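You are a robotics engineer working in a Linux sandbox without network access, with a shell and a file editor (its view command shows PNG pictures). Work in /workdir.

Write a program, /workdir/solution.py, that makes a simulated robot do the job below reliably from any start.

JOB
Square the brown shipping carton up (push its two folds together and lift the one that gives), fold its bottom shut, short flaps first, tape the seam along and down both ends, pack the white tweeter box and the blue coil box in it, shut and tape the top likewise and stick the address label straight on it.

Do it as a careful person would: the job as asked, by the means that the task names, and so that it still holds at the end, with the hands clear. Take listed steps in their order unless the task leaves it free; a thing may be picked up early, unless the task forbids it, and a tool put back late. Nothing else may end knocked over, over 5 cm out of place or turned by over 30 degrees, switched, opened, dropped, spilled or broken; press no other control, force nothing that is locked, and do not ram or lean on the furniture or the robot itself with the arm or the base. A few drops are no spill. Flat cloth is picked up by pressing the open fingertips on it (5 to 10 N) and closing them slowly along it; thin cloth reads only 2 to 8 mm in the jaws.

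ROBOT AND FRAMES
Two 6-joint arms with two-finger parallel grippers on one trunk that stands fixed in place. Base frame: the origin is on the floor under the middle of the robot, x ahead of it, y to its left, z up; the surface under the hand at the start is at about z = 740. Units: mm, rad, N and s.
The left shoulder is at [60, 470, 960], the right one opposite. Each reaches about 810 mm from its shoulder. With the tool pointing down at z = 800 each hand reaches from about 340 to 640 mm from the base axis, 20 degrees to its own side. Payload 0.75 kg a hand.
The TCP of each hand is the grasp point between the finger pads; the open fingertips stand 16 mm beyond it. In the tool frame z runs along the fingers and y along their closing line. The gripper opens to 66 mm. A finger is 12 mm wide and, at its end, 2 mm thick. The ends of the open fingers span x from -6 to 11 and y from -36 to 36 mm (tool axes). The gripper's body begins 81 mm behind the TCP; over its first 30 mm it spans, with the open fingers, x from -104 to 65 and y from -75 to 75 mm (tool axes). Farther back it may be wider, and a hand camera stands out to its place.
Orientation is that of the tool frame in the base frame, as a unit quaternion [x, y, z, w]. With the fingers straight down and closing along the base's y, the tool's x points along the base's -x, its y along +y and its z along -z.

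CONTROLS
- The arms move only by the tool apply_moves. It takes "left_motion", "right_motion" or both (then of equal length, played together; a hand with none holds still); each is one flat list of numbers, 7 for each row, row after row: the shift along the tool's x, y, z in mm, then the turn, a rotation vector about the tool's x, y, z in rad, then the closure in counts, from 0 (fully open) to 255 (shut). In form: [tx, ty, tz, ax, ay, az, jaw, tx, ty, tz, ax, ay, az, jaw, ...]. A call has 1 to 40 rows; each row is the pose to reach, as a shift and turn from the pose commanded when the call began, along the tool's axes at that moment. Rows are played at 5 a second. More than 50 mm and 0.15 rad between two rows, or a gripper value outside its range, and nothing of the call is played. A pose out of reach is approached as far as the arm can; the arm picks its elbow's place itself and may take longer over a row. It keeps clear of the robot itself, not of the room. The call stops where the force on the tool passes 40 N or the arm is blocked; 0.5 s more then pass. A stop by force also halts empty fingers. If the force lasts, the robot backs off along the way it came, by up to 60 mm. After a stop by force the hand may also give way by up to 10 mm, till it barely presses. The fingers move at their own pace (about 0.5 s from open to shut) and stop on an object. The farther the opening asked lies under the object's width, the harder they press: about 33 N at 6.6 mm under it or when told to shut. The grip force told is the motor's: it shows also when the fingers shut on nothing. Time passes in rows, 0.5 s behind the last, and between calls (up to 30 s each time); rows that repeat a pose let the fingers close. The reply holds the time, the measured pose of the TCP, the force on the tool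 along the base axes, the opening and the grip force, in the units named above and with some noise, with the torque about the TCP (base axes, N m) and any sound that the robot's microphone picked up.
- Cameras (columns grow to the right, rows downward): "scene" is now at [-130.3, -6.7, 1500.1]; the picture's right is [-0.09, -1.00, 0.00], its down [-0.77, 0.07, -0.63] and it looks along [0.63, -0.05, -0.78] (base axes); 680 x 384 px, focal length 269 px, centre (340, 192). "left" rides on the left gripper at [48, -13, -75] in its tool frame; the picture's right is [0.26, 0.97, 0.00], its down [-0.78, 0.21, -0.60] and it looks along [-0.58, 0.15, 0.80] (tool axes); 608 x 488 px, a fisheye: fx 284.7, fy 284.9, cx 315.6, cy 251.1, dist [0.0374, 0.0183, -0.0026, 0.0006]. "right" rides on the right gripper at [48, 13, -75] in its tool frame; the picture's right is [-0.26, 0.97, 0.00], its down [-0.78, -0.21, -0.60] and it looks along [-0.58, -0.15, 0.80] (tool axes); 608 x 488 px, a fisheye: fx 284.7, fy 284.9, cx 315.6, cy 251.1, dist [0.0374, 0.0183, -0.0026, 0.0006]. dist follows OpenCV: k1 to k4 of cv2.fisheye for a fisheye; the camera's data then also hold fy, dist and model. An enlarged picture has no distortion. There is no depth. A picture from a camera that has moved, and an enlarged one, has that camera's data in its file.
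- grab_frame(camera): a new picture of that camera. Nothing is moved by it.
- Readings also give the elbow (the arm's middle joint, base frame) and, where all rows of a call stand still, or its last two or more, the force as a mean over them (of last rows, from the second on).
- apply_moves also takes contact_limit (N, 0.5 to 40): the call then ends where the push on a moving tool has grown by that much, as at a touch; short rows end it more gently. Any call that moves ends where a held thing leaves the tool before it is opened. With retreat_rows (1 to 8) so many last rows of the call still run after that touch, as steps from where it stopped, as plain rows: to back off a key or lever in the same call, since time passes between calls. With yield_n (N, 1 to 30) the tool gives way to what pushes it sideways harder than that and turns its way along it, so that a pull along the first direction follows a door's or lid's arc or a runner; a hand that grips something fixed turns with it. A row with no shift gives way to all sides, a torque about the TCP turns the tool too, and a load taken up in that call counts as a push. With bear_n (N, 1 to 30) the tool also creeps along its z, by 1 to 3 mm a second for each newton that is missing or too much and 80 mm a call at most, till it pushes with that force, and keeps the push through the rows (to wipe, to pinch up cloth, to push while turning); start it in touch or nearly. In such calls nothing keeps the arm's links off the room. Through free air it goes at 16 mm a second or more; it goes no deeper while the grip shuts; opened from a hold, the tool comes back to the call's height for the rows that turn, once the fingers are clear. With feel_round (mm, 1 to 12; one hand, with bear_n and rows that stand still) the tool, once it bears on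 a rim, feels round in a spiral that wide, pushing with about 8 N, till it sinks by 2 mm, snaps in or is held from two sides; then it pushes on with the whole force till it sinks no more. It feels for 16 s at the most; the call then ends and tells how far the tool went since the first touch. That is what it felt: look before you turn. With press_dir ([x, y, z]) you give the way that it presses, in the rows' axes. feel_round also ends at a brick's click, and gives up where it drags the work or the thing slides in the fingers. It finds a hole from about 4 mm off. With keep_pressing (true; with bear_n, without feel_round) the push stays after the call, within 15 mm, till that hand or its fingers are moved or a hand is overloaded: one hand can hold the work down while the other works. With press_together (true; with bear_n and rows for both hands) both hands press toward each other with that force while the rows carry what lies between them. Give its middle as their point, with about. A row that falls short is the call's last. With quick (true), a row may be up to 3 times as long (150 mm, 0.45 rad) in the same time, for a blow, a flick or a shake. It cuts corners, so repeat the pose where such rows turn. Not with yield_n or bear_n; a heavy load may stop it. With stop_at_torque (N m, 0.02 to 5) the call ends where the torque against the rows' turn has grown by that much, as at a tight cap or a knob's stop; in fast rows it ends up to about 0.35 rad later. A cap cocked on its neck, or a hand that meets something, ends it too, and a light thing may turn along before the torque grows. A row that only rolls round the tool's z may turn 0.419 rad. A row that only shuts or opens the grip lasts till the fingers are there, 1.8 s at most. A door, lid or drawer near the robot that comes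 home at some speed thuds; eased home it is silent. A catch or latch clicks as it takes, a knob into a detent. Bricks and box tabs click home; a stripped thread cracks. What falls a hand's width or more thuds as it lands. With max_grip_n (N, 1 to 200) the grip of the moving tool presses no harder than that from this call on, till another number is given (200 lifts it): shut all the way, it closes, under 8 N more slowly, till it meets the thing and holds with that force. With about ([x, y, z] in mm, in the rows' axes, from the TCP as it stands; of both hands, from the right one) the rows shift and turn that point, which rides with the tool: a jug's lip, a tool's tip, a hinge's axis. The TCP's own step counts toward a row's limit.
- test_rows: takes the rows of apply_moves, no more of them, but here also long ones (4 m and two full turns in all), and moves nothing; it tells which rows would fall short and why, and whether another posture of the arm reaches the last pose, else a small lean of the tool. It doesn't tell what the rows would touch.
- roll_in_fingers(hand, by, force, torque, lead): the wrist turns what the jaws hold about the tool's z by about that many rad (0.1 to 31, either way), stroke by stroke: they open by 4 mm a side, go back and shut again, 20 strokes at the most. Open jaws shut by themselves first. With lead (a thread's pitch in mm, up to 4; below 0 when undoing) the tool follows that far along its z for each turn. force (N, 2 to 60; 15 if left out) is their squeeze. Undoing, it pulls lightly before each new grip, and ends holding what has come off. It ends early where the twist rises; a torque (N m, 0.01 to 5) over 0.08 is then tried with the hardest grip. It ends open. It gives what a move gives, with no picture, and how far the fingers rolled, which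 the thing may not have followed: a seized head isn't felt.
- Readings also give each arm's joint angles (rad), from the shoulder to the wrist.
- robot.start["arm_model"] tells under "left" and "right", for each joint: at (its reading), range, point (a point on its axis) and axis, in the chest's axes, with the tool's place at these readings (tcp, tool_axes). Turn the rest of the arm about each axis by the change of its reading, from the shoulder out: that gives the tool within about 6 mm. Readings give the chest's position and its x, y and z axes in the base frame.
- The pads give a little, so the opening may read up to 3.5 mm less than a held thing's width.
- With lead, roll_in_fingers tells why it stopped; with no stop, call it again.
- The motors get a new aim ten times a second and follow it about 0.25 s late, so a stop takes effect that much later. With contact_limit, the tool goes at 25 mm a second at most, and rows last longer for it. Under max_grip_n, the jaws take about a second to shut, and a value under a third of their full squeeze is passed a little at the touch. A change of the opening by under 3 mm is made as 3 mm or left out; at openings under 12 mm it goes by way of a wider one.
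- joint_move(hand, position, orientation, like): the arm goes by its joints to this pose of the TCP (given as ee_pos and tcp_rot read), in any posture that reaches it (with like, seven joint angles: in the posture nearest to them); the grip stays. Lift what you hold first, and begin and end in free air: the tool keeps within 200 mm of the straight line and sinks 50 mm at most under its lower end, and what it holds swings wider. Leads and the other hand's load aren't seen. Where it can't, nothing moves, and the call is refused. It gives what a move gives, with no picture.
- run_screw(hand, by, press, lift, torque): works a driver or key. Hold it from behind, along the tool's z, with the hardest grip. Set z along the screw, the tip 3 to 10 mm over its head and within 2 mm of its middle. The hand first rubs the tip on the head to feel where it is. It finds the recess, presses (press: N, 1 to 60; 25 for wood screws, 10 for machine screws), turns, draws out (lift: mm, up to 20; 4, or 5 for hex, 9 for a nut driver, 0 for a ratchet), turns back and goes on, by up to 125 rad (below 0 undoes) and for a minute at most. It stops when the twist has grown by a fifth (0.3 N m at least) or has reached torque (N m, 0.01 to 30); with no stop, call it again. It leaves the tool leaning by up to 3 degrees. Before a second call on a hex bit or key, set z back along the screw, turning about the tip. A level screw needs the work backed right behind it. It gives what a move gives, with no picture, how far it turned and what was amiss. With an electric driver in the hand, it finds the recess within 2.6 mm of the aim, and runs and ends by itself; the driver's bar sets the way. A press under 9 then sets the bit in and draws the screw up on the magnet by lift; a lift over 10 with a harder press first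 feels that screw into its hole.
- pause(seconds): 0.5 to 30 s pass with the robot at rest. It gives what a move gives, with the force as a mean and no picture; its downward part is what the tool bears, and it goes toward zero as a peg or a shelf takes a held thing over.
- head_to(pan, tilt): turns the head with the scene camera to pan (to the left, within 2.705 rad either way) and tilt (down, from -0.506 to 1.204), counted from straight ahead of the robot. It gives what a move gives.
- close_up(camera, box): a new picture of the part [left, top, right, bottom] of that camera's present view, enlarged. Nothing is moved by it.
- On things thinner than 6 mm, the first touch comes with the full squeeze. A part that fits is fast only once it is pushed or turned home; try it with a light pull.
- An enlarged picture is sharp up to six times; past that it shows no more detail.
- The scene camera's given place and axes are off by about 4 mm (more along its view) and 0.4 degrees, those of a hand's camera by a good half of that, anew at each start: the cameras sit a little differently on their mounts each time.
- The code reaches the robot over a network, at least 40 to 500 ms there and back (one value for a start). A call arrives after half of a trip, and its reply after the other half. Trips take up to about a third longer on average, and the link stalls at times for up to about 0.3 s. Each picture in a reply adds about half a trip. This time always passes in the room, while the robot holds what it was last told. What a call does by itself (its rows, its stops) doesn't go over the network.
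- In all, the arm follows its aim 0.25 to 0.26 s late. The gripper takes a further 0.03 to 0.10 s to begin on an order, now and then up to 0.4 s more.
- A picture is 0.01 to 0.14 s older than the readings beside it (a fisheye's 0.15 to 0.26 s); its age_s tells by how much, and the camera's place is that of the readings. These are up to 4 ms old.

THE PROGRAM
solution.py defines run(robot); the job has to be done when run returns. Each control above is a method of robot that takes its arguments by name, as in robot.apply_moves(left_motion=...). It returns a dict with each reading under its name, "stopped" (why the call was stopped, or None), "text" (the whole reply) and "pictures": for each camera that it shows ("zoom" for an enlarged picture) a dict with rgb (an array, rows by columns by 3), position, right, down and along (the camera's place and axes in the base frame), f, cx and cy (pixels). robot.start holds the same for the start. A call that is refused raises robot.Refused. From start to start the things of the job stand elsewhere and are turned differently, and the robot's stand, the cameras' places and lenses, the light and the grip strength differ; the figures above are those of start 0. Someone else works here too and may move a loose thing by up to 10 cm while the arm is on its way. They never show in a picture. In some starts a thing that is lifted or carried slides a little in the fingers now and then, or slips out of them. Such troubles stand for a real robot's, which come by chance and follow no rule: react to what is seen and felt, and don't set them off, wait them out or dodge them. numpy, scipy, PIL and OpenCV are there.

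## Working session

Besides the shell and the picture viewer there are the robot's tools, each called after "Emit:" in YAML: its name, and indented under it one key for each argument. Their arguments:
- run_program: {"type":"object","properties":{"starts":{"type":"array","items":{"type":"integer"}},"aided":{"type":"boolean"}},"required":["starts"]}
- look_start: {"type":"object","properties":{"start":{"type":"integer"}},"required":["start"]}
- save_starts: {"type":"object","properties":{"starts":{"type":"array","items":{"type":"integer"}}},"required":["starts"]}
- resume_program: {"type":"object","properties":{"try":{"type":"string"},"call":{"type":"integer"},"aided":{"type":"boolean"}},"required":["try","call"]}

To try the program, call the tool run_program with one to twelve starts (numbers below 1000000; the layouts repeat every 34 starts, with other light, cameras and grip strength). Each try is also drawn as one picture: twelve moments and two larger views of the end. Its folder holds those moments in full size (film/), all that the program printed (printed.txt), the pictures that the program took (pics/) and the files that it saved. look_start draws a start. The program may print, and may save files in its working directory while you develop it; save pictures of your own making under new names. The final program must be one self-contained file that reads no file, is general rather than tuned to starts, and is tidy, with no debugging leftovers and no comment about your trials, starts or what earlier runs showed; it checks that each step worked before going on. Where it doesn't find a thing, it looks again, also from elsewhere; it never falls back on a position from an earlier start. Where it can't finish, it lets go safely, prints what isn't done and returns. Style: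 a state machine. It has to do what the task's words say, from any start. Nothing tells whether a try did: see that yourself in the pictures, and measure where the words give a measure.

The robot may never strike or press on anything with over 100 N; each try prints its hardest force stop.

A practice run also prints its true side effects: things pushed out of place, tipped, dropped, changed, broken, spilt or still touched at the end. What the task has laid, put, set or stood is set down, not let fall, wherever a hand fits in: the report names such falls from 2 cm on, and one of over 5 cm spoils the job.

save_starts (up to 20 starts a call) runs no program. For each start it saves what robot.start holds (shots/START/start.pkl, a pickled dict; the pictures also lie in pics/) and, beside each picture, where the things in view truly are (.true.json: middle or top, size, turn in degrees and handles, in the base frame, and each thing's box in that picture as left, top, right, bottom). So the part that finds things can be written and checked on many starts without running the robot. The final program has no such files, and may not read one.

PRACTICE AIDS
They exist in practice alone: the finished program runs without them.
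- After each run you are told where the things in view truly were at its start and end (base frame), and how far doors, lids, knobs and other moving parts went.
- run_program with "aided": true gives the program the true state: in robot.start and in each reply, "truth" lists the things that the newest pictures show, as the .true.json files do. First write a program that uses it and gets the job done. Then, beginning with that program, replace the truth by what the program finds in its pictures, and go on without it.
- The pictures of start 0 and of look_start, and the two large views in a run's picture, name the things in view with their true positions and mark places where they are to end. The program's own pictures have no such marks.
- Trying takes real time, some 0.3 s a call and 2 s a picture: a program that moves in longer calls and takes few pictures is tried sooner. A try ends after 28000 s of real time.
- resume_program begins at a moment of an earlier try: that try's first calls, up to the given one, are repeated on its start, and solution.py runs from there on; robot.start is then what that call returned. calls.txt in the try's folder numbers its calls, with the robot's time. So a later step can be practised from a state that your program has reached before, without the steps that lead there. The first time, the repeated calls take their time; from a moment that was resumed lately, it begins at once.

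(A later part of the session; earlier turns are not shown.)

```bash
cd /workdir && for s in 6 12; do echo == $s; awk '/STATE lay_out/{c++} c>=1' runs/106_start$s/log.txt | sed -n '1,48p' | cut -c1-150 | grep -v ' see .* \(white\|blue\)'; done
```

```text
== 6
STATE lay_out 103 t=0
  see 104 carton 426,-356,-94 0.78/143  C 436,-279,742 y-93 t0 I 391,-277,818
  see 105 carton 426,-356,-94 0.76/143  C 436,-279,742 y-93 t0 I 391,-277,818
  m 106 r 431,-360,825 lag 4,-4,-5 g0 F2,-1,4
  see 108 carton 426,-360,-94 0.81/155 bw=178 lw=2 C 436,-279,742 y-93 t0 I 391,-277,818
  m 109 r 427,-361,758 lag 1,-1,-4 g0 F-8,1,6
  adv 114 15.0 r 432,-360,752 lag 6,0,5 F-12,-2,21
  m 115 r 420,-314,753 lag 13,-7,6 g0 F12,-5,2
  m 116 r 409,-308,822 lag 3,-2,-3 g0 F-2,-0,-10
  see 117 carton 415,-312,-96 0.78/129 bw=178 lw=2 C 426,-232,742 y-95 t0 I 381,-228,818
  see 118 carton 415,-312,-96 0.78/128 bw=178 lw=2 C 426,-232,742 y-95 t0 I 381,-228,818
  m 119 l 337,-146,817 lag 2,2,-13 g0 F-8,20,4
  m 120 r 307,-457,830 lag 3,0,-0 g0 F11,-3,-8
  see 123 carton 414,-312,-96 0.89/265 bw=178 lw=2 C 426,-232,742 y-95 t0 I 381,-228,818
  m 124 l 336,-146,753 lag 1,2,-9 g0 F1,-2,5 r 306,-459,760 lag 2,-2,-2 g0 F-8,2,6
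  adv 128 12.0 l 337,-149,749 lag 2,-1,-1 F-9,18,11
  ! 135 stopped in row 2 (right hand): the force on the tool passed its limit at 40 N (the readings are from after the
  m 136 l 338,-154,760 lag -0,-2,5 g12 F-9,18,1 r 312,-456,752 lag 1,2,2 g10 F-8,6,15
  m 137 l 326,-131,803 lag 0,0,-4 g12 F12,-22,-8 r 310,-483,801 lag 3,-2,-1 g12 F0,1,-10
STATE lay_out 137 t=266
  see 138 carton 416,-316,-95 0.86/120 bw=178 lw=2 C 426,-236,742 y-94 t0 I 381,-233,819
  see 139 carton 416,-316,-95 0.88/121 bw=178 lw=2 C 426,-236,742 y-94 t0 I 381,-233,819
  m 140 l 333,-154,827 lag -1,-0,-3 g0 F-11,23,3
  m 141 r 308,-464,828 lag 0,-2,-2 g0 F10,-6,-9
  see 144 carton 415,-316,-95 0.89/269 bw=178 lw=2 C 426,-236,742 y-94 t0 I 381,-233,819
  m 145 l 333,-153,758 lag -1,-0,-4 g0 F-9,19,6 r 308,-463,759 lag 1,-1,-3 g0 F-7,5,7
  adv 152 21.0 l 335,-158,749 lag 1,-4,8 F-10,22,12
  ! 159 stopped in row 2 (right hand): the force on the tool passed its limit at 40 N (the readings are from after the
  m 160 l 337,-163,759 lag 1,-1,4 g12 F-1,3,1 r 313,-462,752 lag 1,2,2 g10 F-9,5,16
  m 161 l 325,-140,804 lag 1,0,-4 g12 F12,-23,-8 r 309,-487,801 lag 2,0,-1 g12 F-1,3,-11
STATE lay_out 161 t=294
  see 162 carton 416,-319,-94 0.87/121 bw=178 lw=2 C 425,-239,742 y-93 t0 I 381,-237,819
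  see 163 carton 417,-319,-94 0.88/119 bw=178 lw=2 C 425,-239,742 y-93 t0 I 381,-237,819
  m 164 l 332,-157,826 lag -1,1,-4 g0 F-11,24,1
  m 165 r 312,-469,829 lag 1,-2,-1 g0 F9,-6,-8
  see 168 carton 416,-319,-94 0.89/271 bw=178 lw=2 C 425,-239,742 y-93 t0 I 381,-237,819
  m 169 l 333,-157,759 lag 0,1,-2 g0 F-7,20,6 r 310,-468,759 lag -0,-1,-3 g0 F-7,4,8
  adv 178 27.0 l 334,-164,749 lag 2,-6,14 F-10,23,15
  ! 184 stopped in row 2 (right hand): the force on the tool passed its limit at 40 N (the readings are from after the
  m 185 l 336,-169,760 lag 1,-2,5 g12 F-7,13,3 r 315,-465,752 lag 1,2,2 g11 F-3,3,6
  m 186 l 324,-145,801 lag 1,1,-5 g12 F11,-23,-8 r 313,-490,803 lag 3,1,0 g12 F-1,3,-10
STATE tidy_up 186 t=323
  m 187 r 300,-737,1045 lag -0,3,1 g12 F1,-1,-8
  see 188 tray 403,112,-275 0.16/7 
  m 189 l 240,229,1024 lag 1,-1,0 g12 F8,-11,2
  see 191 tray 404,113,-275 0.73/43 
  m 192 l 411,203,827 lag -1,-1,-3 g17 F-9,5,3
  see 194 tray 405,113,-275 0.66/63 
== 12
STATE lay_out 86 t=0
  see 87 carton 389,-295,86 0.76/137  C 379,-369,742 y85 t0 I 424,-372,818
  see 88 carton 389,-295,86 0.75/135  C 379,-369,742 y85 t0 I 424,-372,818
  m 89 l 307,-131,832 lag 1,2,2 g0 F-5,16,4
  m 91 r 478,-382,829 lag -0,-1,-1 g0 F-5,1,3
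  see 94 carton 389,-294,86 0.90/259 bw=178 lw=2 rw=2 C 379,-369,742 y85 t0 I 424,-372,818
  m 95 l 306,-132,763 lag 0,1,1 g0 F-1,5,5 r 481,-384,765 lag 3,-3,3 g0 F4,-2,6
  adv 103 24.0 l 308,-137,749 lag 2,-4,10 F-5,17,12
  adv 109 18.0 r 482,-382,753 lag 4,-1,9 F-13,-1,15
  m 110 l 426,-122,753 lag -2,-7,14 g0 F-14,20,10 r 339,-403,751 lag 7,-0,7 g0 F12,-2,-2
  m 111 l 425,-117,816 lag -3,-3,-0 g0 F-1,1,-8 r 331,-402,827 lag -0,1,4 g0 F-1,2,-11
  see 112 carton 356,-284,35 0.90/150 bw=178 lw=2 C 288,-329,742 y35 t0 I 313,-366,819
  see 113 carton 356,-284,35 0.91/152 bw=178 lw=2 C 288,-329,742 y35 t0 I 313,-366,819
  m 114 l 365,-160,828 lag -0,0,-2 g0 F8,-15,-6
  m 115 r 345,-407,832 lag -0,1,2 g0 F-9,2,2
  see 118 carton 356,-284,35 0.87/199 bw=178 lw=2 C 288,-329,742 y35 t0 I 313,-366,819
  m 119 l 366,-161,765 lag 0,-1,3 g0 F-6,15,6 r 345,-407,765 lag -0,1,3 g0 F-5,1,7
  adv 128 27.0 l 368,-166,752 lag 2,-6,16 F-8,20,14
  ! 136 stopped in row 2 (right hand): the force on the tool passed its limit at 48 N (the readings are from after the
  m 137 l 371,-170,758 lag 2,-2,5 g12 F-8,22,8 r 352,-402,756 lag 1,1,3 g17 F-13,9,18
  m 138 l 356,-141,788 lag 1,2,-13 g12 F9,-20,-8 r 349,-430,800 lag 3,-3,-5 g19 F-3,2,-11
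STATE lay_out 138 t=292
  see 139 carton 358,-285,36 0.91/125 bw=178 lw=2 C 291,-331,742 y36 t0 I 317,-367,819
  see 140 carton 358,-285,36 0.90/124 bw=178 lw=2 C 291,-331,742 y36 t0 I 317,-367,819
  m 141 l 366,-162,818 lag -1,-1,-12 g0 F-10,20,3
  m 142 r 354,-416,827 lag 4,-7,-3 g0 F-2,0,-10
  see 145 carton 357,-285,36 0.86/199 bw=178 lw=2 C 291,-331,742 y36 t0 I 317,-367,819
  m 146 l 365,-159,753 lag -1,2,-9 g0 F-6,19,7 r 350,-415,757 lag 1,-5,-5 g0 F-3,-1,6
  adv 150 12.0 l 367,-163,752 lag 0,-2,2 F-6,17,11
  ! 155 stopped in row 2 (right hand): the force on the tool passed its limit at 40 N (the readings are from after the
  m 156 l 369,-167,758 lag 1,-2,6 g12 F-6,19,6 r 353,-410,754 lag 2,2,2 g11 F-11,0,13
  m 157 l 353,-139,788 lag -1,2,-13 g12 F10,-21,-8 r 350,-434,803 lag 2,1,-2 g12 F-0,2,-12
STATE lay_out 157 t=322
  see 158 carton 357,-283,37 0.88/122 bw=178 lw=2 C 291,-330,742 y36 t0 I 317,-366,819
  see 159 carton 357,-283,37 0.89/123 bw=178 lw=2 C 291,-330,742 y36 t0 I 317,-366,819
  m 160 l 364,-159,821 lag -0,1,-9 g0 F-9,19,4
  m 161 r 355,-410,830 lag 4,-3,0 g0 F9,-3,-10
  see 164 carton 357,-283,37 0.85/196 bw=178 lw=2 C 291,-330,742 y36 t0 I 317,-366,819
  m 165 l 363,-158,755 lag -1,2,-7 g0 F-5,13,6 r 350,-409,757 lag 0,-2,-5 g0 F-6,1,8
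  adv 170 15.0 l 365,-161,751 lag 1,-2,4 F-5,14,11
  ! 176 stopped in row 2 (right hand): the force on the tool passed its limit at 40 N (the readings are from after the
  m 177 l 366,-165,758 lag 1,-2,5 g12 F1,-3,2 r 356,-405,754 lag 2,1,2 g11 F-9,3,10
  m 178 l 351,-137,790 lag 0,1,-11 g12 F8,-20,-8 r 352,-431,802 lag 2,-1,-2 g12 F0,2,-10
STATE tidy_up 178 t=355
  m 179 r 302,-737,1044 lag 2,3,-0 g12 F1,0,-9
  see 180 tray 329,100,-90 0.67/18 
  m 181 l 241,230,1019 lag 1,0,-5 g12 F7,-10,2
  see 183 tray 330,100,-90 0.73/48 
```

```bash
cd /workdir && for s in 25 14 2 15; do echo == $s; awk '/STATE take_gun/{c++} c>=1' runs/106_start$s/log.txt | sed -n '1,27p' | cut -c1-170 | grep -v ' see .* \(white\|blue\)'; done
```

```text
== 25
STATE take_gun 236 t=559
  see 237 tape g 335,-727,5 0.84/51 
  m 238 r 337,-722,836 lag 1,5,-4 g66 F-0,0,4
  see 240 tape g 336,-730,6 0.76/90 
  see 241 carton 341,-184,-96,88,90,90,90,85 0.81/113 bb=90 bt=5 bw=92 fb=90 ft=-3 lb=90 lw=88 rb=90 rw=88 C 267,-174,866 y-96 t90 I 344,-182,911
  m 242 r 339,-726,748 lag 2,4,-2 g66 F2,-2,5
  m 243 r 339,-726,747 lag 3,3,-3 g22 F-3,4,6
  m 245 r 432,-565,1111 lag -1,-3,-3 g22 F-9,2,-10
STATE tape 245 t=585
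  gun 247 0.51/49 in 56,-33,240 at 420,-597,884 lean 5 side -5 err -4,2,-0
  m 249 r 333,-233,1185 lag -0,-1,-3 g22 F-8,-8,-18
  gun 251 0.72/57 in 63,-36,236 at 335,-167,965 lean 25 side -4 err -3,1,1
  m 252 r 325,-216,1170 lag 0,0,-4 g22 F11,9,8
  gun 254 0.74/54 in 64,-35,237 at 342,-162,949 lean 22 side -0 err -3,2,2
  ! 254 the right hand cannot follow its path
  m 254 r 325,-216,1170 lag 0,0,-4 g22 F0
  m 255 r 310,-230,1223 lag -1,-1,-2 g22 F-8,-6,-20
  m 257 r 337,-726,748 lag 1,3,-2 g22 F-10,8,6
  m 258 r 340,-726,748 lag 3,3,-2 g66 F-7,6,5
  m 259 r 339,-728,839 lag 3,2,-1 g66 F-1,2,-9
  m 260 l 344,-111,933 lag 2,-2,12 g61 F-3,2,-3
  m 261 l 345,-80,968 lag 1,1,-2 g60 F12,-18,-1
STATE hold_flaps 261 t=626
  see 262 carton 337,-185,-96,87,90,90,90,89 0.91/145 bb=53 bt=2 bw=92 fb=53 lb=89 lw=88 rb=89 rw=88 C 264,-174,866 y-96 t90 I 340,-182,911
  m 263 r 300,-738,1044 lag -0,2,-0 g66 F1,0,-7
  see 264 carton 337,-185,-96,87,90,90,90,92 0.91/147 bb=53 bt=2 bw=92 fb=53 lb=89 lw=88 rb=89 rw=88 C 264,-174,866 y-96 t90 I 340,-182,911
  m 265 l 347,-107,985 lag 2,1,-3 g48 F-13,18,-5
== 14
STATE take_gun 212 t=512
  see 213 tape g 389,-765,9 0.91/51 
  m 214 r 395,-761,835 lag 5,4,-5 g66 F3,-2,6
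  see 216 tape g 391,-768,10 0.58/73 
  see 217 carton 364,-176,-105,88,90,90,90,96 0.81/95 bb=90 bt=4 bw=92 fb=90 ft=-2 lb=90 lw=88 rb=90 rw=88 C 288,-160,866 y-106 t90 I 362,-181,911
  m 218 r 395,-765,747 lag 4,3,-3 g66 F2,-3,5
  m 219 r 395,-765,746 lag 4,3,-4 g22 F2,-2,7
  m 221 r 434,-567,1109 lag 0,-4,-5 g22 F-12,3,-15
STATE tape 221 t=537
  gun 223 0.51/48 in 43,-34,247 at 437,-597,880 lean 3 side -3 err 10,9,-2
  m 225 r 345,-222,1187 lag 3,-2,-4 g22 F-8,-8,-15
  gun 227 0.75/56 in 50,-37,243 at 361,-157,965 lean 25 side -3 err -1,8,0
  m 228 r 344,-207,1175 lag 3,-1,-4 g22 F2,0,4
  gun 230 0.79/60 in 51,-35,243 at 368,-155,950 lean 22 side -0 err -1,8,0
  ! 230 the right hand cannot follow its path
  m 230 r 344,-207,1175 lag 3,-1,-4 g22 F0
  m 231 r 331,-219,1226 lag 2,-0,-4 g22 F-10,-10,-21
  m 233 r 391,-768,746 lag 0,-0,-4 g22 F-10,8,5
  m 234 r 392,-768,745 lag 1,1,-5 g66 F-7,6,4
  m 235 r 391,-769,834 lag 0,-0,-6 g66 F-1,3,-9
  m 236 l 380,-97,934 lag 2,-2,13 g61 F2,-3,-2
  m 237 l 380,-69,971 lag -3,-0,0 g61 F17,-21,0
STATE hold_flaps 237 t=578
  see 238 carton 361,-174,-104,88,90,90,90,97 0.75/97 bb=53 bw=92 fb=53 lb=89 lw=88 rb=89 rw=88 C 285,-159,866 y-105 t90 I 359,-180,911
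  see 239 carton 361,-174,-104,88,90,90,90,97 0.73/98 bb=53 bw=92 fb=53 lb=89 lw=88 rb=89 C 285,-159,866 y-105 t90 I 359,-180,911
  m 240 l 395,-43,926 lag -0,-2,-9 g0 F2,-2,6
  m 241 r 329,-309,935 lag 2,-2,0 g0 F11,-0,0
== 2
STATE take_gun 270 t=592
  see 271 tape g 425,-628,-11 0.78/47 
  m 272 r 430,-621,834 lag 5,6,-6 g66 F-1,2,5
  see 274 tape g 426,-628,-11 0.73/75 
  see 275 carton 379,-194,-97,88,90,90,90,90 0.92/130 bb=90 bt=4 bw=92 fb=90 lb=90 lw=88 rb=90 rw=88 C 301,-181,862 y-97 t88 I 376,-190,909
  m 276 r 429,-622,747 lag 4,6,-3 g66 F-5,4,4
  m 277 r 429,-622,747 lag 3,5,-3 g22 F1,-0,6
  m 279 r 434,-564,1109 lag 1,-4,-5 g22 F-14,3,-15
STATE tape 279 t=615
  gun 281 0.62/56 in 31,-40,245 at 434,-602,884 lean 3 side 3 err 0,1,2
  m 283 r 376,-244,1184 lag 4,-2,-5 g22 F-11,-6,-16
  gun 285 0.74/62 in 40,-36,245 at 372,-169,965 lean 26 side -5 err -1,2,3
  m 286 r 371,-229,1171 lag 5,0,-6 g22 F15,6,9
  gun 288 0.81/69 in 35,-37,249 at 387,-174,946 lean 22 side 1 err 2,2,1
  m 290 r 325,-560,987 lag 3,1,-6 g22 F-4,9,-1
  gun 292 0.62/48 in 35,-38,248 at 362,-339,919 lean 81 side 1 err 2,-1,1
  m 293 r 327,-553,977 lag 1,-1,-6 g22 F-0,-3,1
  gun 295 0.71/60 in 31,-38,246 at 366,-333,906 lean 80 side 1 err 3,-2,1
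  m 296 r 329,-536,1136 lag -1,-8,-6 g23 F0,-3,-10
  ! 297 stopped in row 18 (right hand): the held thing left the tool; the commanded pose is now the measured one
  m 297 r 487,-628,1007 lag 0,0,0 g0 F-5,2,-4
  m 298 l 386,-111,917 lag 0,0,0 g60 F-15,20,-3
  m 299 l 386,-86,961 lag -2,-1,-5 g60 F15,-20,0
STATE hold_flaps 299 t=663
  see 300 carton 382,-193,-95,88,90,90,90,86 0.90/142 bb=90 bw=92 fb=90 lb=90 lw=88 rb=90 rw=88 C 306,-183,862 y-95 t88 I 381,-190,909
  see 301 carton 382,-193,-95,88,90,90,90,85 0.89/140 bb=90 bw=92 fb=90 lb=90 lw=88 rb=90 rw=88 C 306,-183,862 y-95 t88 I 381,-190,909
  m 302 l 394,-56,928 lag -1,-0,-7 g0 F3,-4,6
== 15
STATE take_gun 237 t=616
  see 238 tape g 337,-731,8 0.91/52 
  m 239 r 342,-725,834 lag 5,6,-6 g66 F1,1,4
  see 241 tape g 337,-732,9 0.78/90 
  see 242 carton 367,-157,-100,88,90,90,90,96 0.77/110 bb=90 bt=6 bw=92 fb=90 ft=-4 lb=90 lw=88 rb=90 rw=88 C 290,-143,866 y-101 t90 I 365,-157,911
  m 243 r 342,-725,747 lag 5,6,-3 g66 F2,-2,7
  m 244 r 342,-725,746 lag 5,6,-4 g22 F2,-1,7
  m 246 r 433,-564,1110 lag 0,-4,-4 g22 F-11,3,-12
STATE tape 246 t=644
  gun 248 0.30/28 in 4,-37,242 at 473,-592,891 lean 10 side 10 err 30,6,1
  m 249 r 427,-564,1165 lag 1,1,-4 g22 F-13,5,-18
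  ! 250 stopped in row 26 (right hand): the held thing left the tool; the commanded pose is now the measured one
  m 250 r 382,-722,928 lag 0,0,0 g0 F-0,1,0
  m 251 l 370,-78,925 lag 1,-1,3 g60 F-8,10,4
  m 252 l 374,-51,962 lag 1,-1,-8 g60 F12,-17,-2
STATE hold_flaps 252 t=657
  see 253 carton 367,-149,-98,88,90,90,90,93 0.95/148 bb=54 bw=92 fb=53 lb=90 lw=88 rb=89 rw=88 C 289,-138,866 y-99 t90 I 365,-150,911
  m 254 r 299,-744,1045 lag -1,-4,1 g0 F-0,-2,-7
  see 255 carton 367,-150,-98,88,90,90,90,94 0.94/149 bb=54 bw=92 fb=53 lb=90 lw=88 rb=89 rw=88 C 289,-138,866 y-99 t90 I 365,-150,911
  m 256 l 380,-72,977 lag 2,-0,-10 g48 F-13,17,-4
  see 258 carton 367,-151,-98,87,90,90,88,94 0.72/170 bb=53 bw=92 fb=53 lb=90 lw=88 rb=89 rw=88 C 289,-138,866 y-99 t90 I 365,-150,911
  m 259 l 380,-74,937 lag 2,-1,4 g48 F4,-1,10
  adv 269 30.0 l 384,-76,921 lag 5,-2,18 F0,4,18
STATE take_gun 269 t=683
  see 270 tape g 337,-732,9 0.00/0 
  see 272 tape g 398,-648,-44 0.55/36 
  see 273 tape g 397,-649,-45 0.51/36 
```

```bash
cd /workdir && cat tools/sh.py | head -20; python3 tools/sh.py 106_start15 248; cp scratch/m.png scratch/m1.png; awk '/STATE take_gun 269/{c++} c>=1' runs/106_start15/log.txt | grep -v '^  m .* l ' | cut -c1-140 | head -70
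```

```text
"""sh.py RUN N...: show saved in-hand fits"""
import sys; sys.path.insert(0,'/workdir/tools')
from lib import *
from lib import _U
ims=[]
for n in sys.argv[2:]:
    solids,pics,others,f=_U(open('%s/held%s.pkl'%(rundir(sys.argv[1]),n),'rb')).load()
    for p in pics: p['rgb']=cv2.imdecode(p['rgb'],1);ims.append(fitin(hits(p,solids,others,k=3),500,400))
mont(ims,4)
STATE take_gun 269 t=683
  see 270 tape g 337,-732,9 0.00/0 
  see 272 tape g 398,-648,-44 0.55/36 
  see 273 tape g 397,-649,-45 0.51/36 
  m 274 r 393,-397,1047 lag 2,-1,-1 g66 F9,1,5
  m 276 r 303,-740,1045 lag 3,-0,1 g66 F-7,9,-8
  see 277 tape g 193,-708,89 0.00/0 
  see 278 tape g 758,104,33 0.00/0 
STATE hold_flaps 280 t=709
  see 281 carton 366,-140,-100,88,90,90,88,96 0.92/135 bb=53 bw=93 fb=53 lb=90 lw=87 rb=89 rw=87 C 289,-125,866 y-101 t90 I 364,-139,911
  see 282 carton 367,-139,-100,88,90,90,88,96 0.91/133 bb=53 bw=93 fb=53 lb=90 lw=87 rb=89 rw=87 C 289,-125,866 y-101 t90 I 364,-139,911
  see 285 carton 366,-139,-101,88,90,90,87,96 0.67/149 bb=53 bw=93 fb=53 lb=90 lw=87 rb=89 rw=87 C 289,-125,866 y-101 t90 I 364,-139,911
  adv 297 33.0 l 386,-66,922 lag 5,-3,22 F5,1,19
STATE take_gun 297 t=732
  see 298 tape g 337,-732,9 0.00/0 
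  see 300 tape g 401,-627,-47 0.38/21 
  see 301 tape g 408,-631,-47 0.39/22 
  m 302 r 392,-398,1048 lag 2,-1,-1 g66 F10,-1,4
  m 304 r 302,-739,1045 lag 2,1,1 g66 F-7,9,-6
  see 305 tape g 193,-708,89 0.00/0 
  see 306 tape g 764,104,33 0.00/0 
STATE hold_flaps 308 t=757
  see 309 carton 368,-129,-103,88,90,90,87,95 0.96/134 bb=53 bw=93 fb=53 lb=90 lw=87 rb=89 rw=87 C 292,-111,866 y-103 t90 I 366,-129,911
  see 310 carton 368,-129,-103,88,90,90,87,95 0.91/128 bb=53 bw=93 fb=53 lb=90 lw=87 rb=89 rw=87 C 292,-111,866 y-103 t90 I 366,-129,911
  see 313 carton 368,-129,-103,88,90,90,87,96 0.69/153 bb=53 bw=93 fb=53 lb=90 lw=87 rb=89 rw=87 C 292,-111,866 y-103 t90 I 366,-129,911
  adv 325 33.0 l 389,-57,922 lag 4,-4,22 F6,-2,19
STATE take_gun 325 t=780
  see 326 tape g 373,-801,20 0.20/15 
  see 328 tape g 414,-609,-48 0.42/22 
  see 329 tape g 419,-614,-49 0.56/38 
  m 330 r 419,-620,842 lag -1,-6,2 g66 F1,-2,6
  see 332 tape g 422,-614,-49 0.57/65 
  see 333 carton 369,-130,-103,88,90,90,87,87 0.93/122 bb=89 bw=92 fb=90 lb=90 lw=88 rb=90 rw=88 C 293,-113,866 y-103 t90 I 368,-130,911
  m 334 r 423,-618,752 lag 0,-4,2 g66 F2,-1,5
  m 335 r 423,-618,751 lag 1,-4,1 g22 F4,-2,6
  m 337 r 436,-561,1110 lag 1,1,-4 g22 F-12,2,-13
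STATE tape 337 t=805
  gun 339 0.44/44 in 18,-33,250 at 425,-601,880 lean 6 side 6 err 32,26,-3
  m 341 r 363,-180,1179 lag 4,1,-12 g22 F-11,-10,-18
  gun 343 0.57/47 in 11,-43,256 at 378,-119,956 lean 23 side -1 err 14,33,14
  m 344 r 360,-166,1175 lag 4,2,-11 g22 F-10,-9,-17
  gun 346 0.66/52 in 14,-44,258 at 370,-110,947 lean 22 side -1 err 12,35,11
  m 348 r 282,-498,993 lag -0,1,-3 g22 F-3,7,-3
  gun 350 0.52/48 in 22,-44,259 at 331,-268,919 lean 81 side -10 err 14,18,29
  m 351 r 284,-496,983 lag 0,-2,-2 g22 F-0,-2,2
  gun 353 0.49/45 in 22,-49,259 at 339,-266,901 lean 79 side -6 err 11,22,27
  m 354 r 289,-469,1150 lag -0,-3,-3 g22 F0,-2,-10
  m 356 r 424,-612,752 lag 2,2,2 g22 F-9,5,10
  m 357 r 424,-614,750 lag 2,0,-0 g66 F-8,4,5
  m 358 r 423,-613,840 lag 0,1,0 g66 F-1,-1,-8
STATE check_tape 358 t=869
  see 360 carton 368,-130,-103,88,90,90,87,92 0.88/123 bb=53 bw=92 fb=53 lb=90 lw=88 rb=89 rw=88 C 291,-112,866 y-103 t90 I 366,-130,911
  m 361 r 323,-340,991 lag 1,-1,-2 g66 F10,3,0
STATE hold_flaps 362 t=0
  see 363 carton 368,-130,-103,88,90,90,87,97 0.91/128 bb=53 bw=92 fb=53 lb=90 lw=88 rb=89 rw=88 C 291,-112,866 y-103 t90 I 366,-130,911
  m 364 r 300,-740,1045 lag 0,0,1 g66 F-5,7,-4
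  see 365 carton 368,-130,-103,88,90,90,87,96 0.89/125 bb=53 bw=92 fb=53 lb=90 lw=88 rb=89 rw=88 C 291,-112,866 y-103 t90 I 366,-130,911
  see 368 carton 368,-130,-103,88,90,90,87,94 0.68/149 bb=53 bw=92 fb=53 lb=90 lw=88 rb=89 rw=88 C 291,-112,866 y-103 t90 I 366,-130,911
  adv 381 36.0 l 392,-58,922 lag 6,-4,24 F7,-2,22
STATE take_gun 381 t=911
  see 382 tape g 427,-588,-51 0.49/35 
  see 384 tape g 432,-593,-51 0.39/28 
  see 385 tape g 434,-591,-51 0.44/32 
  m 386 r 391,-397,1047 lag 0,-0,-1 g66 F9,1,4
  m 388 r 302,-738,1044 lag 2,2,0 g66 F-7,9,-6
  see 389 tape g 575,-459,32 0.00/0 
  see 390 tape g 764,98,-129 0.00/0 
STATE tidy_up 392 t=937
  see 393 tray 328,106,-83 0.97/60 
  see 396 tray 327,106,-83 0.98/98 
```

View /workdir/scratch/m1.png

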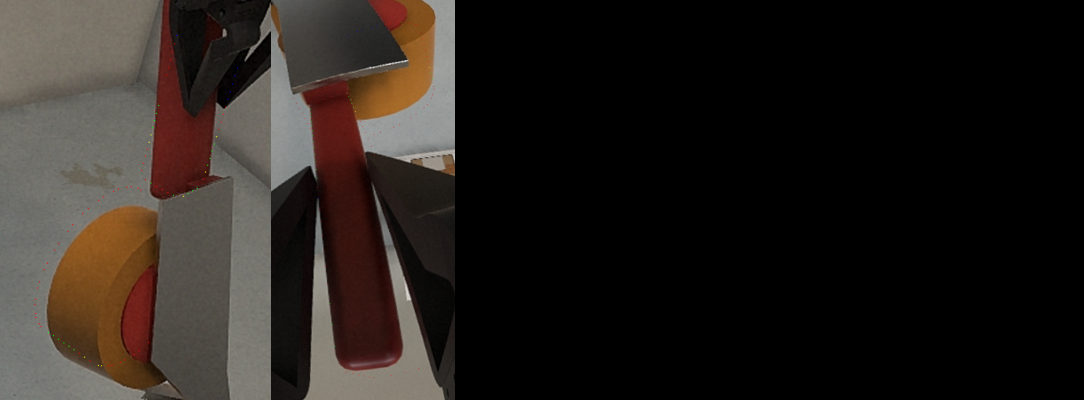

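```bash
cd /workdir && for r in runs/101_* runs/102_* runs/106_*; do echo -n "$(basename $r): "; awk '/STATE take_gun/{g=1} g&&/see.*tape g/{p=$5} /STATE tape/{f=1;g=0} f&&/^  gun/{n++; if(n==2){printf "[%s] %s ", p, $5; f=0;n=0}}' $r/log.txt; echo; done; sed -n 1,245p src/a_geometry.py | grep -n "def \|^[A-Z_]* =" | cut -c1-150
```

```text
101_start0: [340,-679,0] 24,-36,248 [343,-674,1] 20,-41,246 
101_start13: 
101_start22: [330,-680,4] 9,-39,248 [334,-678,4] -14,-37,246 [334,-679,5] 15,-43,244 [337,-678,4] -3,-43,248 
101_start28: 
101_start3: 
101_start9: [330,-659,10] -18,-37,249 [335,-657,11] -19,-37,249 
102_start1: 
102_start11: 
102_start12: 
102_start13: [315,-657,2] 23,-36,245 [318,-653,2] 17,-40,242 [318,-653,2] 45,-40,244 [320,-654,2] 30,-41,247 [319,-654,2] 22,-41,247 [320,-655,2] 28,-41,246 
102_start15: 
102_start19: [389,-730,5] 16,-40,239 [393,-724,5] 13,-39,244 [395,-725,5] 16,-39,242 [395,-724,5] 24,-40,241 [392,-725,5] 14,-41,242 
102_start2: 
102_start25: 
102_start28: [324,-608,-11] 30,-33,244 [329,-604,-11] 12,-36,247 [328,-603,-11] 21,-40,244 [328,-604,-11] 15,-39,245 [327,-604,-11] 28,-40,246 [326,-605,-11] 27,-40,246 [327,-604,-11] 23,-41,244 
102_start5: 
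102_start6: 
102_start8: [371,-694,7] 22,-37,242 [374,-690,7] 27,-37,241 [374,-690,7] 34,-41,244 [376,-692,7] 23,-41,242 [374,-692,7] 21,-40,242 
106_start1: [388,-674,-0] 52,-41,246 [388,-674,-0] 44,-40,245 [395,-673,-0] 50,-40,249 [391,-673,0] 32,-41,251 
106_start11: 
106_start12: 
106_start14: [391,-768,10] 50,-37,243 [389,-770,12] 49,-36,244 [390,-769,11] 37,-38,246 [393,-770,12] 51,-42,248 [400,-767,10] 34,-44,249 
106_start15: [422,-614,-49] 18,-33,250 
106_start19: [389,-729,5] 30,-64,235 
106_start2: [426,-628,-11] 40,-36,245 [323,-585,-58] -9,-42,248 [326,-583,-58] 3,-43,247 [321,-580,-57] 8,-38,252 [328,-587,-58] 18,-42,247 
106_start24: [446,-693,-11] 29,-35,242 [447,-689,-12] 22,-36,244 [446,-688,-11] 43,-38,245 [451,-692,-11] 28,-37,245 
106_start25: [336,-730,6] 63,-36,236 [336,-726,6] 36,-39,238 [334,-728,7] 49,-41,237 [336,-730,7] 82,-40,231 [341,-728,6] 43,-40,238 [335,-728,7] 53,-39,237 
106_start31: [382,-750,16] 38,-39,238 [378,-745,16] 19,-40,243 
106_start5: [484,-671,-3] 46,-39,243 [484,-668,-2] 39,-41,244 [486,-669,-2] 43,-43,242 [484,-667,-2] 31,-42,244 
106_start6: 
22:TABLE = 740.0
29:def check(condition, complaint):
34:def vec(*values):
38:def norm(v):
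42:def unit(v):
46:def at(point, z):
51:def matrix(rotvec):
55:def rotvec(rotation):
59:def turn(axis, angle):
63:def sin(angle):
67:def cos(angle):
71:def heading(angle):
75:def azimuth(v):
79:def wrap(angle, period=360):
83:def ramp(x, low, high):
87:def tool(toward, tilt=0.0, roll=0.0):
92:def flush(toward, tilt, wall):
100:OPEN = 66.0
101:TIP = vec(0, 0, 16)
104:def put(point, axes, gap=None, on=TIP):
109:def shifted(pose, by, gap=None):
113:def between(a, b, share):
120:    def __init__(self, values):
124:    def __call__(self, along, across=0.0, up=0.0):
128:def apart(a, b):
133:def steps(a, b, length, angle):
140:SHOULDER = {LEFT: vec(60, 470, 960), RIGHT: vec(60, -470, 960)}
141:MIRROR = {LEFT: -1, RIGHT: 1}
144:LOWEST = np.radians([-170, -100, 35, -173, 9, -173])
145:HIGHEST = np.radians([170, 69, 172, 173, 124, 173])
146:PLATFORM = vec(180, 0, 833)
148:FINGER = vec((2, 2, 16), (-14, 13, -10), (11, 13, -10), (-29, 23, -40), (24, 23, -40))
149:BODY = vec(*itertools.product((-40, 27), (-76, -38, 0, 38, 76), (-72, -102)),
154:def about_z(a):
159:def about_y(a):
164:def forward(hand, q):
172:def wrist(hand, pose):
176:def inverse(hand, pose):
189:def hull(pose):
195:def room(hand, pose):
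203:def filled(poses):
212:def ease(plan):
222:def best(options, rating, enough=8.0):
232:def choose(options, rating, what, enough=8.0):
238:def least(ratings):
```

```bash
cd /workdir && for s in 19; do echo == $s; awk '/STATE take_gun/{c++} c>=1' runs/106_start$s/log.txt | sed -n '1,60p' | cut -c1-170 | grep -v ' see .* \(white\|blue\)'; done; echo; awk '/STATE lay_over/{c++} c>=1' runs/106_start31/log.txt | sed -n '1,32p' | cut -c1-170
```

```text
== 19
STATE take_gun 264 t=581
  see 265 tape g 389,-730,5 0.85/52 
  m 266 r 393,-728,837 lag 4,1,-3 g66 F-3,4,3
  see 268 tape g 389,-729,5 0.75/83 
  see 269 carton 359,-160,-104,88,90,88,90,95 0.74/99 bb=53 bt=4 bw=92 fb=90 ft=-3 lb=90 lw=88 rb=90 rw=88 C 280,-138,866 y-104 t90 I 355,-156,911
  m 270 r 390,-727,749 lag 1,2,-1 g66 F4,-3,4
  m 271 r 390,-727,748 lag 1,2,-2 g22 F4,-4,6
  m 273 r 431,-562,1111 lag -2,-3,-3 g22 F-14,3,-14
STATE tape 273 t=605
  gun 275 0.52/40 in 25,-36,243 at 451,-594,886 lean 3 side 3 err -1,3,3
  m 277 r 345,-207,1182 lag -1,-1,-4 g23 F-10,-9,-18
  gun 279 0.77/59 in 30,-64,235 at 350,-167,959 lean 19 side -3 err -0,-0,5
  m 280 r 349,-191,1169 lag 1,0,-5 g23 F12,10,7
  gun 282 0.76/56 in 34,-62,237 at 361,-137,949 lean 22 side -1 err -0,0,5
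  m 284 r 268,-514,990 lag 1,0,-2 g22 F-2,8,-1
  gun 286 0.48/42 in 34,-33,243 at 324,-294,948 lean 87 side 1 err -0,-1,3
  m 287 r 267,-508,975 lag 1,-1,-3 g22 F5,-12,-9
  gun 289 0.47/42 in 33,-34,242 at 327,-296,906 lean 80 side 1 err 0,-0,3
  m 290 r 269,-492,1133 lag -2,-4,-2 g23 F1,-3,-10
  m 292 r 390,-728,750 lag 0,1,-0 g22 F-11,7,8
  m 293 r 392,-727,748 lag 3,2,-2 g66 F-10,8,4
  m 294 r 390,-727,839 lag 0,2,-1 g66 F-2,2,-8
STATE check_tape 294 t=662
  m 295 l 380,-83,991 lag 3,1,3 g48 F-17,20,-6
  see 296 carton 394,-161,-108,93,90,88,90,90 0.70/95 bb=44 bw=88 fb=53 lb=89 lw=92 rb=89 rw=92 C 311,-138,866 y-108 t90 I 384,-162,911
  m 297 r 326,-365,994 lag -1,0,1 g66 F10,2,0
STATE hold_flaps 298 t=0
  see 299 carton 394,-162,-108,93,90,88,90,90 0.65/92 bb=44 bw=88 fb=53 lb=89 lw=92 rb=89 rw=92 C 311,-138,866 y-108 t90 I 384,-162,911
  see 300 carton 394,-162,-108,93,90,88,90,90 0.65/91 bb=44 bw=88 fb=53 lb=89 lw=92 rb=89 rw=92 C 311,-138,866 y-108 t90 I 384,-162,911
  m 301 l 438,-30,940 lag 1,2,5 g0 F3,-2,6
  m 302 r 351,-292,936 lag 0,0,1 g0 F-0,-0,5
  see 305 carton 393,-161,-109,94,88,88,90,88 0.47/121 bb=44 bw=88 fb=53 lb=89 lw=92 rb=89 rw=92 C 311,-138,866 y-108 t90 I 384,-162,911
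  m 306 l 239,229,1026 lag -1,-1,2 g0 F8,-11,2
  m 307 r 301,-739,1041 lag 0,1,-3 g0 F-9,10,-7
  see 308 carton 394,-162,-109,93,90,88,90,91 0.68/108 bb=44 bw=88 fb=53 lb=89 lw=92 rb=89 rw=92 C 311,-138,866 y-108 t90 I 384,-162,911
  m 309 l 437,-31,938 lag -0,-0,3 g0 F-12,13,-1
  m 310 r 351,-293,936 lag 1,-1,1 g0 F11,2,-0
  see 313 carton 392,-161,-110,94,88,88,90,88 0.54/133 bb=44 bw=88 fb=53 lb=89 lw=92 rb=89 rw=92 C 311,-138,866 y-108 t90 I 384,-162,911
  m 314 l 240,230,1025 lag -0,-0,1 g0 F9,-10,2
  m 315 r 300,-738,1042 lag -0,1,-2 g0 F-8,11,-8
  see 316 carton 394,-162,-109,93,90,88,90,91 0.68/109 bb=44 bw=88 fb=53 lb=89 lw=92 rb=89 rw=92 C 311,-138,866 y-108 t90 I 384,-162,911
  m 317 l 438,-32,935 lag 0,-0,-0 g0 F-13,13,0
  m 318 r 351,-292,936 lag 0,-0,1 g0 F13,2,-1
  see 321 carton 394,-161,-110,94,89,88,90,97 0.49/147 bb=44 bw=88 fb=53 lb=89 lw=92 rb=89 rw=92 C 311,-138,866 y-108 t90 I 384,-162,911
  m 322 l 240,230,1024 lag -0,-0,-0 g0 F8,-10,3
  m 323 r 301,-739,1042 lag 1,1,-2 g0 F-9,11,-7
  see 324 carton 394,-162,-108,93,90,88,90,90 0.70/110 bb=44 bw=88 fb=53 lb=89 lw=92 rb=89 rw=92 C 311,-138,866 y-108 t90 I 384,-162,911
  m 325 l 439,-30,935 lag 2,1,0 g0 F-12,12,1
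  m 326 r 352,-292,935 lag 1,0,0 g0 F13,2,-1
  see 329 carton 394,-161,-110,94,90,88,90,90 0.51/143 bb=44 bw=88 fb=53 lb=89 lw=92 rb=89 rw=92 C 311,-138,866 y-108 t90 I 384,-162,911
  m 330 l 241,229,1025 lag 1,-1,1 g0 F9,-10,3
  m 331 r 300,-740,1042 lag 0,0,-2 g0 F-8,11,-7
  see 332 carton 394,-162,-109,93,90,88,90,91 0.68/110 bb=44 bw=88 fb=53 lb=89 lw=92 rb=89 rw=92 C 311,-138,866 y-108 t90 I 384,-162,911
STATE hold_flaps 332 t=0
  see 333 carton 394,-161,-108,93,90,88,90,90 0.70/110 fb=53 lb=89 lw=92 C 311,-138,866 y-108 t90 I 384,-162,911
  see 334 carton 394,-162,-109,93,90,88,90,91 0.67/109 fb=53 lb=89 lw=92 C 311,-138,866 y-108 t90 I 384,-162,911
  m 335 l 438,-31,936 lag -1,0,1 g0 F-8,10,2
  m 336 r 350,-292,935 lag -0,-0,0 g0 F12,2,-0
  see 339 carton 392,-161,-110,94,89,88,89,88 0.52/131 bb=44 bw=88 fb=53 lb=89 lw=92 rb=89 rw=92 C 311,-138,866 y-108 t90 I 384,-162,911
  m 340 l 238,230,1025 lag -2,0,1 g0 F8,-11,3

STATE lay_over 389 t=0
  see 390 carton 362,-190,-98,88,89,88,88,95 0.96/139 bb=90 bw=92 fb=90 lb=90 lw=88 rb=90 rw=88 C 437,-204,866 y82 t90 I 361,-193,911
  see 391 carton 362,-190,-98,88,89,88,88,95 0.96/134 bb=90 bw=92 fb=90 lb=90 lw=88 rb=90 rw=88 C 437,-204,866 y82 t90 I 361,-193,911
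  m 392 l 321,-44,944 lag 0,1,2 g0 F1,-2,5
  m 393 r 283,-317,944 lag 1,1,2 g0 F11,1,1
  see 396 carton 362,-191,-98,87,88,88,91,95 0.94/288 bb=90 bw=92 fb=90 lb=90 lw=88 rb=90 rw=88 C 437,-204,866 y82 t90 I 361,-193,911
  m 397 l 321,-56,872 lag 2,0,0 g0 F-3,11,5 r 286,-309,875 lag 2,-0,3 g0 F2,-2,8
  m 398 l 319,-57,872 lag 0,-1,0 g0 F-0,6,5 r 283,-309,871 lag -1,1,-1 g0 F3,-1,7
  m 399 r 283,-309,871 lag -1,0,-1 g0 F11,3,-3
  m 400 l 317,-71,872 lag 0,-0,0 g0 F-4,14,4
  adv 406 18.0 r 288,-296,871 lag 2,-4,-1 F-12,-18,6 l 324,-68,872 lag 7,2,0 F-2,14,6
  m 408 l 404,-42,933 lag -2,2,-4 g0 F-1,0,-8 r 405,-313,937 lag -0,2,0 g0 F-4,0,-8
  m 409 l 240,230,1024 lag -0,0,-0 g0 F8,-11,3
  m 410 r 301,-740,1041 lag 1,-0,-3 g0 F9,-10,4
  see 411 carton 403,-181,-90,92 0.94/123 bb=90 bw=92 fb=90 lb=90 lw=88 rb=90 rw=88 C 403,-183,742 y90 t0 I 448,-183,818
STATE stand_up2 411 t=0
  see 412 carton 403,-182,-90,92 0.94/122 rw=88 C 403,-183,742 y90 t0 I 448,-183,818
  m 414 r 270,-179,965 lag 2,1,2 g66 F2,12,-1
  see 416 carton 403,-193,-90,95 0.87/147 bb=90 bw=92 fb=90 lb=90 lw=88 rb=90 rw=88 C 403,-183,742 y90 t0 I 448,-183,818
  m 417 r 263,-190,895 lag 3,-0,2 g66 F-1,3,6
  m 418 r 262,-188,894 lag 1,2,1 g66 F0,4,4
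  m 419 r 259,-191,892 lag -1,-0,-1 g66 F2,8,-7
  m 420 r 260,-190,893 lag -1,-0,-0 g66 F-1,5,-8
  m 421 r 314,-190,894 lag -2,1,1 g66 F-6,-11,2
  m 422 r 311,-190,920 lag 0,-0,5 g4 F2,1,-5
  ! 423 stopped in row 24 (right hand): the force on the tool passed its limit at 40 N (the readings are from after th
  m 423 r 430,-293,967 lag 0,0,0 g3 F-14,-7,-7
STATE find_carton2 423 t=1078
  m 424 l 240,230,1020 lag 0,-0,-4 g0 F-6,10,-5
  m 425 r 300,-740,1043 lag 0,-0,-1 g2 F-0,1,-9
  see 427 carton 601,-43,-138,91 0.11/21 bb=90 bt=-22 bw=92 fb=90 lb=90 lw=88 rb=90 rw=88 C 299,-614,894 y1 t69 I 299,-701,879
  see 427 carton 568,-20,-114,90,90,90,90,90 0.07/11 
```

```bash
cd /workdir && sed -n 136,245p src/a_geometry.py; cat tools/lib.py | head -60; grep -n "^42[0-4]" runs/106_start31/calls.txt | cut -c1-400
```

```text
# ---------------------------------------------------------------- arm kinematics

SHOULDER = {LEFT: vec(60, 470, 960), RIGHT: vec(60, -470, 960)}
MIRROR = {LEFT: -1, RIGHT: 1}
UPPER_ARM, FOREARM, HAND = vec(59.55, 0, 300), 300.0, 199.7
# The joint ranges, narrowed to keep off the stretched elbow and the straight wrist.
LOWEST = np.radians([-170, -100, 35, -173, 9, -173])
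HIGHEST = np.radians([170, 69, 172, 173, 124, 173])
PLATFORM = vec(180, 0, 833)
# Points on the gripper, in tool axes: a finger from its pad outward, the rail, the cameras and the wrist.
FINGER = vec((2, 2, 16), (-14, 13, -10), (11, 13, -10), (-29, 23, -40), (24, 23, -40))
BODY = vec(*itertools.product((-40, 27), (-76, -38, 0, 38, 76), (-72, -102)),
           *itertools.product((-115, -78), (-22, 22), (-90, -135)), (62, -15, -70), (62, 15, -70),
           *itertools.product((-30, 30), (-30, 30), (-150, -200)))


def about_z(a):
    c, s = np.cos(a), np.sin(a)
    return np.array([[c, -s, 0], [s, c, 0], [0, 0, 1]])


def about_y(a):
    c, s = np.cos(a), np.sin(a)
    return np.array([[c, 0, s], [0, 1, 0], [-s, 0, c]])


def forward(hand, q):
    s = MIRROR[hand]
    upper = about_z(s * q[0]) @ about_y(q[1])
    fore = upper @ about_y(q[2])
    axes = fore @ about_z(s * q[3]) @ about_y(q[4]) @ about_z(s * q[5])
    return Pose(SHOULDER[hand] + upper @ UPPER_ARM + fore[:, 2] * FOREARM + axes[:, 2] * HAND, axes)


def wrist(hand, pose):
    return pose.place - pose.axes[:, 2] * HAND - SHOULDER[hand]


def inverse(hand, pose):
    """Joint angles for the pose; out of reach, the elbow's angle comes out beyond its range."""
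    s, w = MIRROR[hand], wrist(hand, pose)
    upper, bend = norm(UPPER_ARM), np.arctan2(UPPER_ARM[0], UPPER_ARM[2])
    c = (w @ w - upper ** 2 - FOREARM ** 2) / (2 * upper * FOREARM)
    elbow = np.arccos(np.clip(c, -1, 1)) - max(c - 1, 0) * 5
    swing = np.arctan2(w[1], w[0])
    lift = np.arctan2(np.hypot(w[0], w[1]), w[2]) - np.arctan2(FOREARM * np.sin(elbow), upper + FOREARM * np.cos(elbow))
    m = (about_z(swing) @ about_y(lift + elbow)).T @ pose.axes
    return vec(s * swing, lift - bend, elbow + bend, s * np.arctan2(m[1, 2], m[0, 2]),
               np.arccos(np.clip(m[2, 2], -1, 1)), s * np.arctan2(m[2, 1], -m[2, 0]))


def hull(pose):
    """The gripper's outermost points."""
    finger = FINGER + Y * (OPEN if pose.gap is None else pose.gap) / 2
    return pose.place + np.vstack([finger, finger * vec(1, -1, 1), BODY]) @ pose.axes.T


def room(hand, pose):
    """The room, in degrees or steps of 3 mm, that is left to the joints' ends and to the robot's own body."""
    q, w, points = inverse(hand, pose), wrist(hand, pose), hull(pose)
    joints = np.degrees(min((q - LOWEST).min(), (HIGHEST - q).min()))
    platform = np.maximum(points[:, 0] - PLATFORM[0], points[:, 2] - PLATFORM[2]).min() - 5
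    return min(joints, (np.hypot(w[0], w[1]) - 175) / 3, platform / 3)


def filled(poses):
    """The poses, with more of them between."""
    path = poses[:1]
    for a, b in zip(poses, poses[1:]):
        n = steps(a, b, 40, 0.2)
        path += [between(a, b, k / n) for k in range(1, n + 1)]
    return path


def ease(plan):
    """The least room along a plan, which gives each hand a list of poses; below 0 it can't be played."""
    least = np.inf
    for hand, poses in plan.items():
        path = filled(poses)
        jump = np.abs(np.diff([inverse(hand, p) for p in path + path[-1:]], axis=0)).max()
        least = min(least, min(room(hand, p) for p in path), 100 * (1.2 - jump))
    return least


def best(options, rating, enough=8.0):
    """The first option that is rated well enough, else the best one; with its rating."""
    found = (-np.inf, None)
    for option in options:
        found = max(found, (rating(option), option), key=lambda rated: rated[0])
        if found[0] >= enough:
            break
    return found


def choose(options, rating, what, enough=8.0):
    rated, option = best(options, rating, enough)
    check(rated > 0, f'there is no room to {what}')
    return option


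def least(ratings):
    """The lowest of the ratings; those after a bad one are not worked out."""
    lowest = np.inf
    for rating in ratings:
        lowest = min(lowest, rating)
        if lowest < 0:
            break
    return lowest
"""dev helper: from lib import * gives the program's names plus drawing aids"""
import glob as _g,pickle,json,time,sys,os
for _f in sorted(_g.glob('/workdir/src/[a-y]_*.py')): exec(compile(open(_f).read(),_f,'exec'),globals())
np.set_printoptions(precision=1,suppress=True,linewidth=200)
def loadpic(f):
    c=json.load(open(f.replace('.png','.json')))
    for k in ('position','right','down','along'): c[k]=np.array(c[k])
    c['rgb']=cv2.imread(f)[:,:,::-1].copy();c['maps']={};return c
def draw(pic,solids,col=(0,255,0),im=None):
    if im is None: im=np.ascontiguousarray(pic['rgb'][:,:,::-1]).copy()
    for p in outline(pic,solids,(),3).pixels: im[int(p[1]),int(p[0])]=col
    return im
def wire(pic,solids,col=(0,255,0),im=None):
    if im is None: im=np.ascontiguousarray(pic['rgb'][:,:,::-1]).copy()
    for s in solids:
        c=corners(s)
        for a,b in s.shape.edges:
            P=project(pic,np.linspace(c[a],c[b],6))
            if np.abs(P).max()<5000: cv2.polylines(im,[(P*16-8).astype(np.int32)],False,col,1,cv2.LINE_AA,4)
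    return im
def mont(ims,cols,scale=1,out='/workdir/scratch/m.png'):
    H=max(i.shape[0] for i in ims);W=max(i.shape[1] for i in ims);rows=-(-len(ims)//cols);M=np.zeros((rows*H,cols*W,3),np.uint8)
    for k,i in enumerate(ims): M[k//cols*H:k//cols*H+i.shape[0],k%cols*W:k%cols*W+i.shape[1]]=i
    cv2.imwrite(out,cv2.resize(M,None,fx=scale,fy=scale,interpolation=cv2.INTER_AREA))
def truth_of(s):
    T={}
    for c in ('scene','left','right'):
        for t in json.load(open(f'/workdir/shots/{s}/pics/000_{c}.true.json'))['things']: T[t['name'].replace('brown shipping carton','C').strip()]=t
    return T
def hits(pic,solids,others=(),reach=4,k=2,crop=True,pad=25):
    """contour points: green = edge found within 2px, red = not, blue = hidden"""
    L=outline(pic,solids,others,5);off,good,hid=edges_near(pic,L,reach)
    im=cv2.resize(np.ascontiguousarray(pic['rgb'][:,:,::-1]),None,fx=k,fy=k,interpolation=cv2.INTER_CUBIC)
    for p,n,o,g,h in zip(L.pixels,L.normals,off,good,hid):
        cv2.circle(im,tuple((p*k).astype(int)),1,(0,255,0) if g and abs(o)<2 else (0,255,255) if g else (255,0,0) if h else (0,0,255),-1)
    if crop and len(L.pixels):
        a=np.maximum(L.pixels.min(0)-pad,0).astype(int)*k;b=(L.pixels.max(0)+pad).astype(int)*k;im=im[a[1]:b[1],a[0]:b[0]]
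    return im
def truevals(T):
    V={}
    for k,nm in ((CARTON,'C'),(PARTS_TRAY,'orange parts tray'),('white','white tweeter box'),('blue','blue coil box'),(TAPE_GUN,'red tape gun'),(FEEDER,'address label')):
        if nm in T:
            c=vec(*T[nm]['centre']);y=T[nm]['yaw']
            if k==CARTON: c=c+75*heading(y)
            if k==TAPE_GUN: c=vec(*T[nm]['handles'][0])
            if k==FEEDER: y+=90
            V[k]=vec(c[0],c[1],y)
    return V
def models(): return {CARTON:flat_carton,PARTS_TRAY:tray,'white':functools.partial(box,'white'),'blue':functools.partial(box,'blue'),TAPE_GUN:lying_gun,FEEDER:feeder}
def fitin(im,W,H):
    s=min(W/im.shape[1],H/im.shape[0]);return cv2.resize(im,None,fx=s,fy=s,interpolation=cv2.INTER_AREA)
import types as _t
class _U(pickle.Unpickler):
    def persistent_load(s,k): return None if k=='ROBOT' else globals()[k]
def rundir(r): return sorted(_g.glob('/workdir/runs/%s*'%r))[-1]
def loadfit(r,n):
    thing,pics,others,f=_U(open('%s/fit%s.pkl'%(rundir(r),n),'rb')).load()
    for p in pics: p['rgb']=cv2.imdecode(p['rgb'],1)
    return thing,pics,others,f
def loadjob(r,n): return _U(open('%s/m%s.pkl'%(rundir(r),n),'rb')).load()
420:420 1067.4 s apply_moves
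421:421 1069.6 s apply_moves
422:422 1072.4 s apply_moves
423:423 1077.8 s apply_moves
424:424 1080.2 s apply_moves
```

```bash
cd /workdir && for r in runs/101_* runs/102_* runs/106_*; do echo -n "$(basename $r): "; awk '/STATE fold_long/{f=1;a=""} f&&/see.*carton/{for(i=1;i<=NF;i++) if($i=="I") {p=$(i+1); y=$(i-2)}; if(a=="") a=p" "y; b=p" "y} /STATE tape/{if(f) printf "[%s -> %s] ", a, b; f=0}' $r/log.txt; echo; done | grep '\['
```

```text
101_start0: [341,-151,911 y-91 -> 352,-159,911 y-102] 
101_start22: [338,-160,911 y-93 -> 343,-169,911 y-100] [345,-194,748 y87 -> 348,-200,748 y85] 
101_start9: [336,-149,911 y-91 -> 343,-156,911 y-99] 
102_start13: [330,-159,911 y-93 -> 332,-166,911 y-98] [353,-196,748 y86 -> 359,-200,748 y86] 
102_start19: [345,-165,911 y-93 -> 323,-177,909 y-101] [341,-189,748 y87 -> 343,-194,748 y87] 
102_start28: [347,-159,911 y-92 -> 354,-170,911 y-97] [353,-196,748 y85 -> 356,-203,748 y83] 
102_start8: [342,-156,911 y-91 -> 348,-169,911 y-98] [347,-194,748 y86 -> 351,-197,748 y86] 
106_start1: [362,-148,911 y-93 -> 364,-157,911 y-97] [355,-188,748 y86 -> 355,-188,748 y86] 
106_start14: [361,-170,911 y-101 -> 362,-181,911 y-106] [346,-187,748 y86 -> 348,-189,748 y86] 
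106_start15: [363,-148,911 y-94 -> 365,-157,911 y-101] 
106_start19: [352,-146,911 y-92 -> 355,-156,911 y-104] 
106_start2: [366,-182,909 y-93 -> 376,-190,909 y-97] [373,-193,748 y85 -> 373,-193,748 y85] 
106_start24: [373,-158,909 y-95 -> 382,-165,909 y-97] [380,-188,748 y85 -> 381,-191,748 y84] 
106_start25: [340,-178,911 y-92 -> 344,-182,911 y-96] [351,-189,748 y87 -> 351,-192,748 y86] 
106_start31: [334,-178,909 y-89 -> 337,-184,909 y-94] 
106_start5: [370,-143,909 y-90 -> 367,-151,909 y-99] [378,-183,748 y85 -> 384,-186,748 y83] 
```

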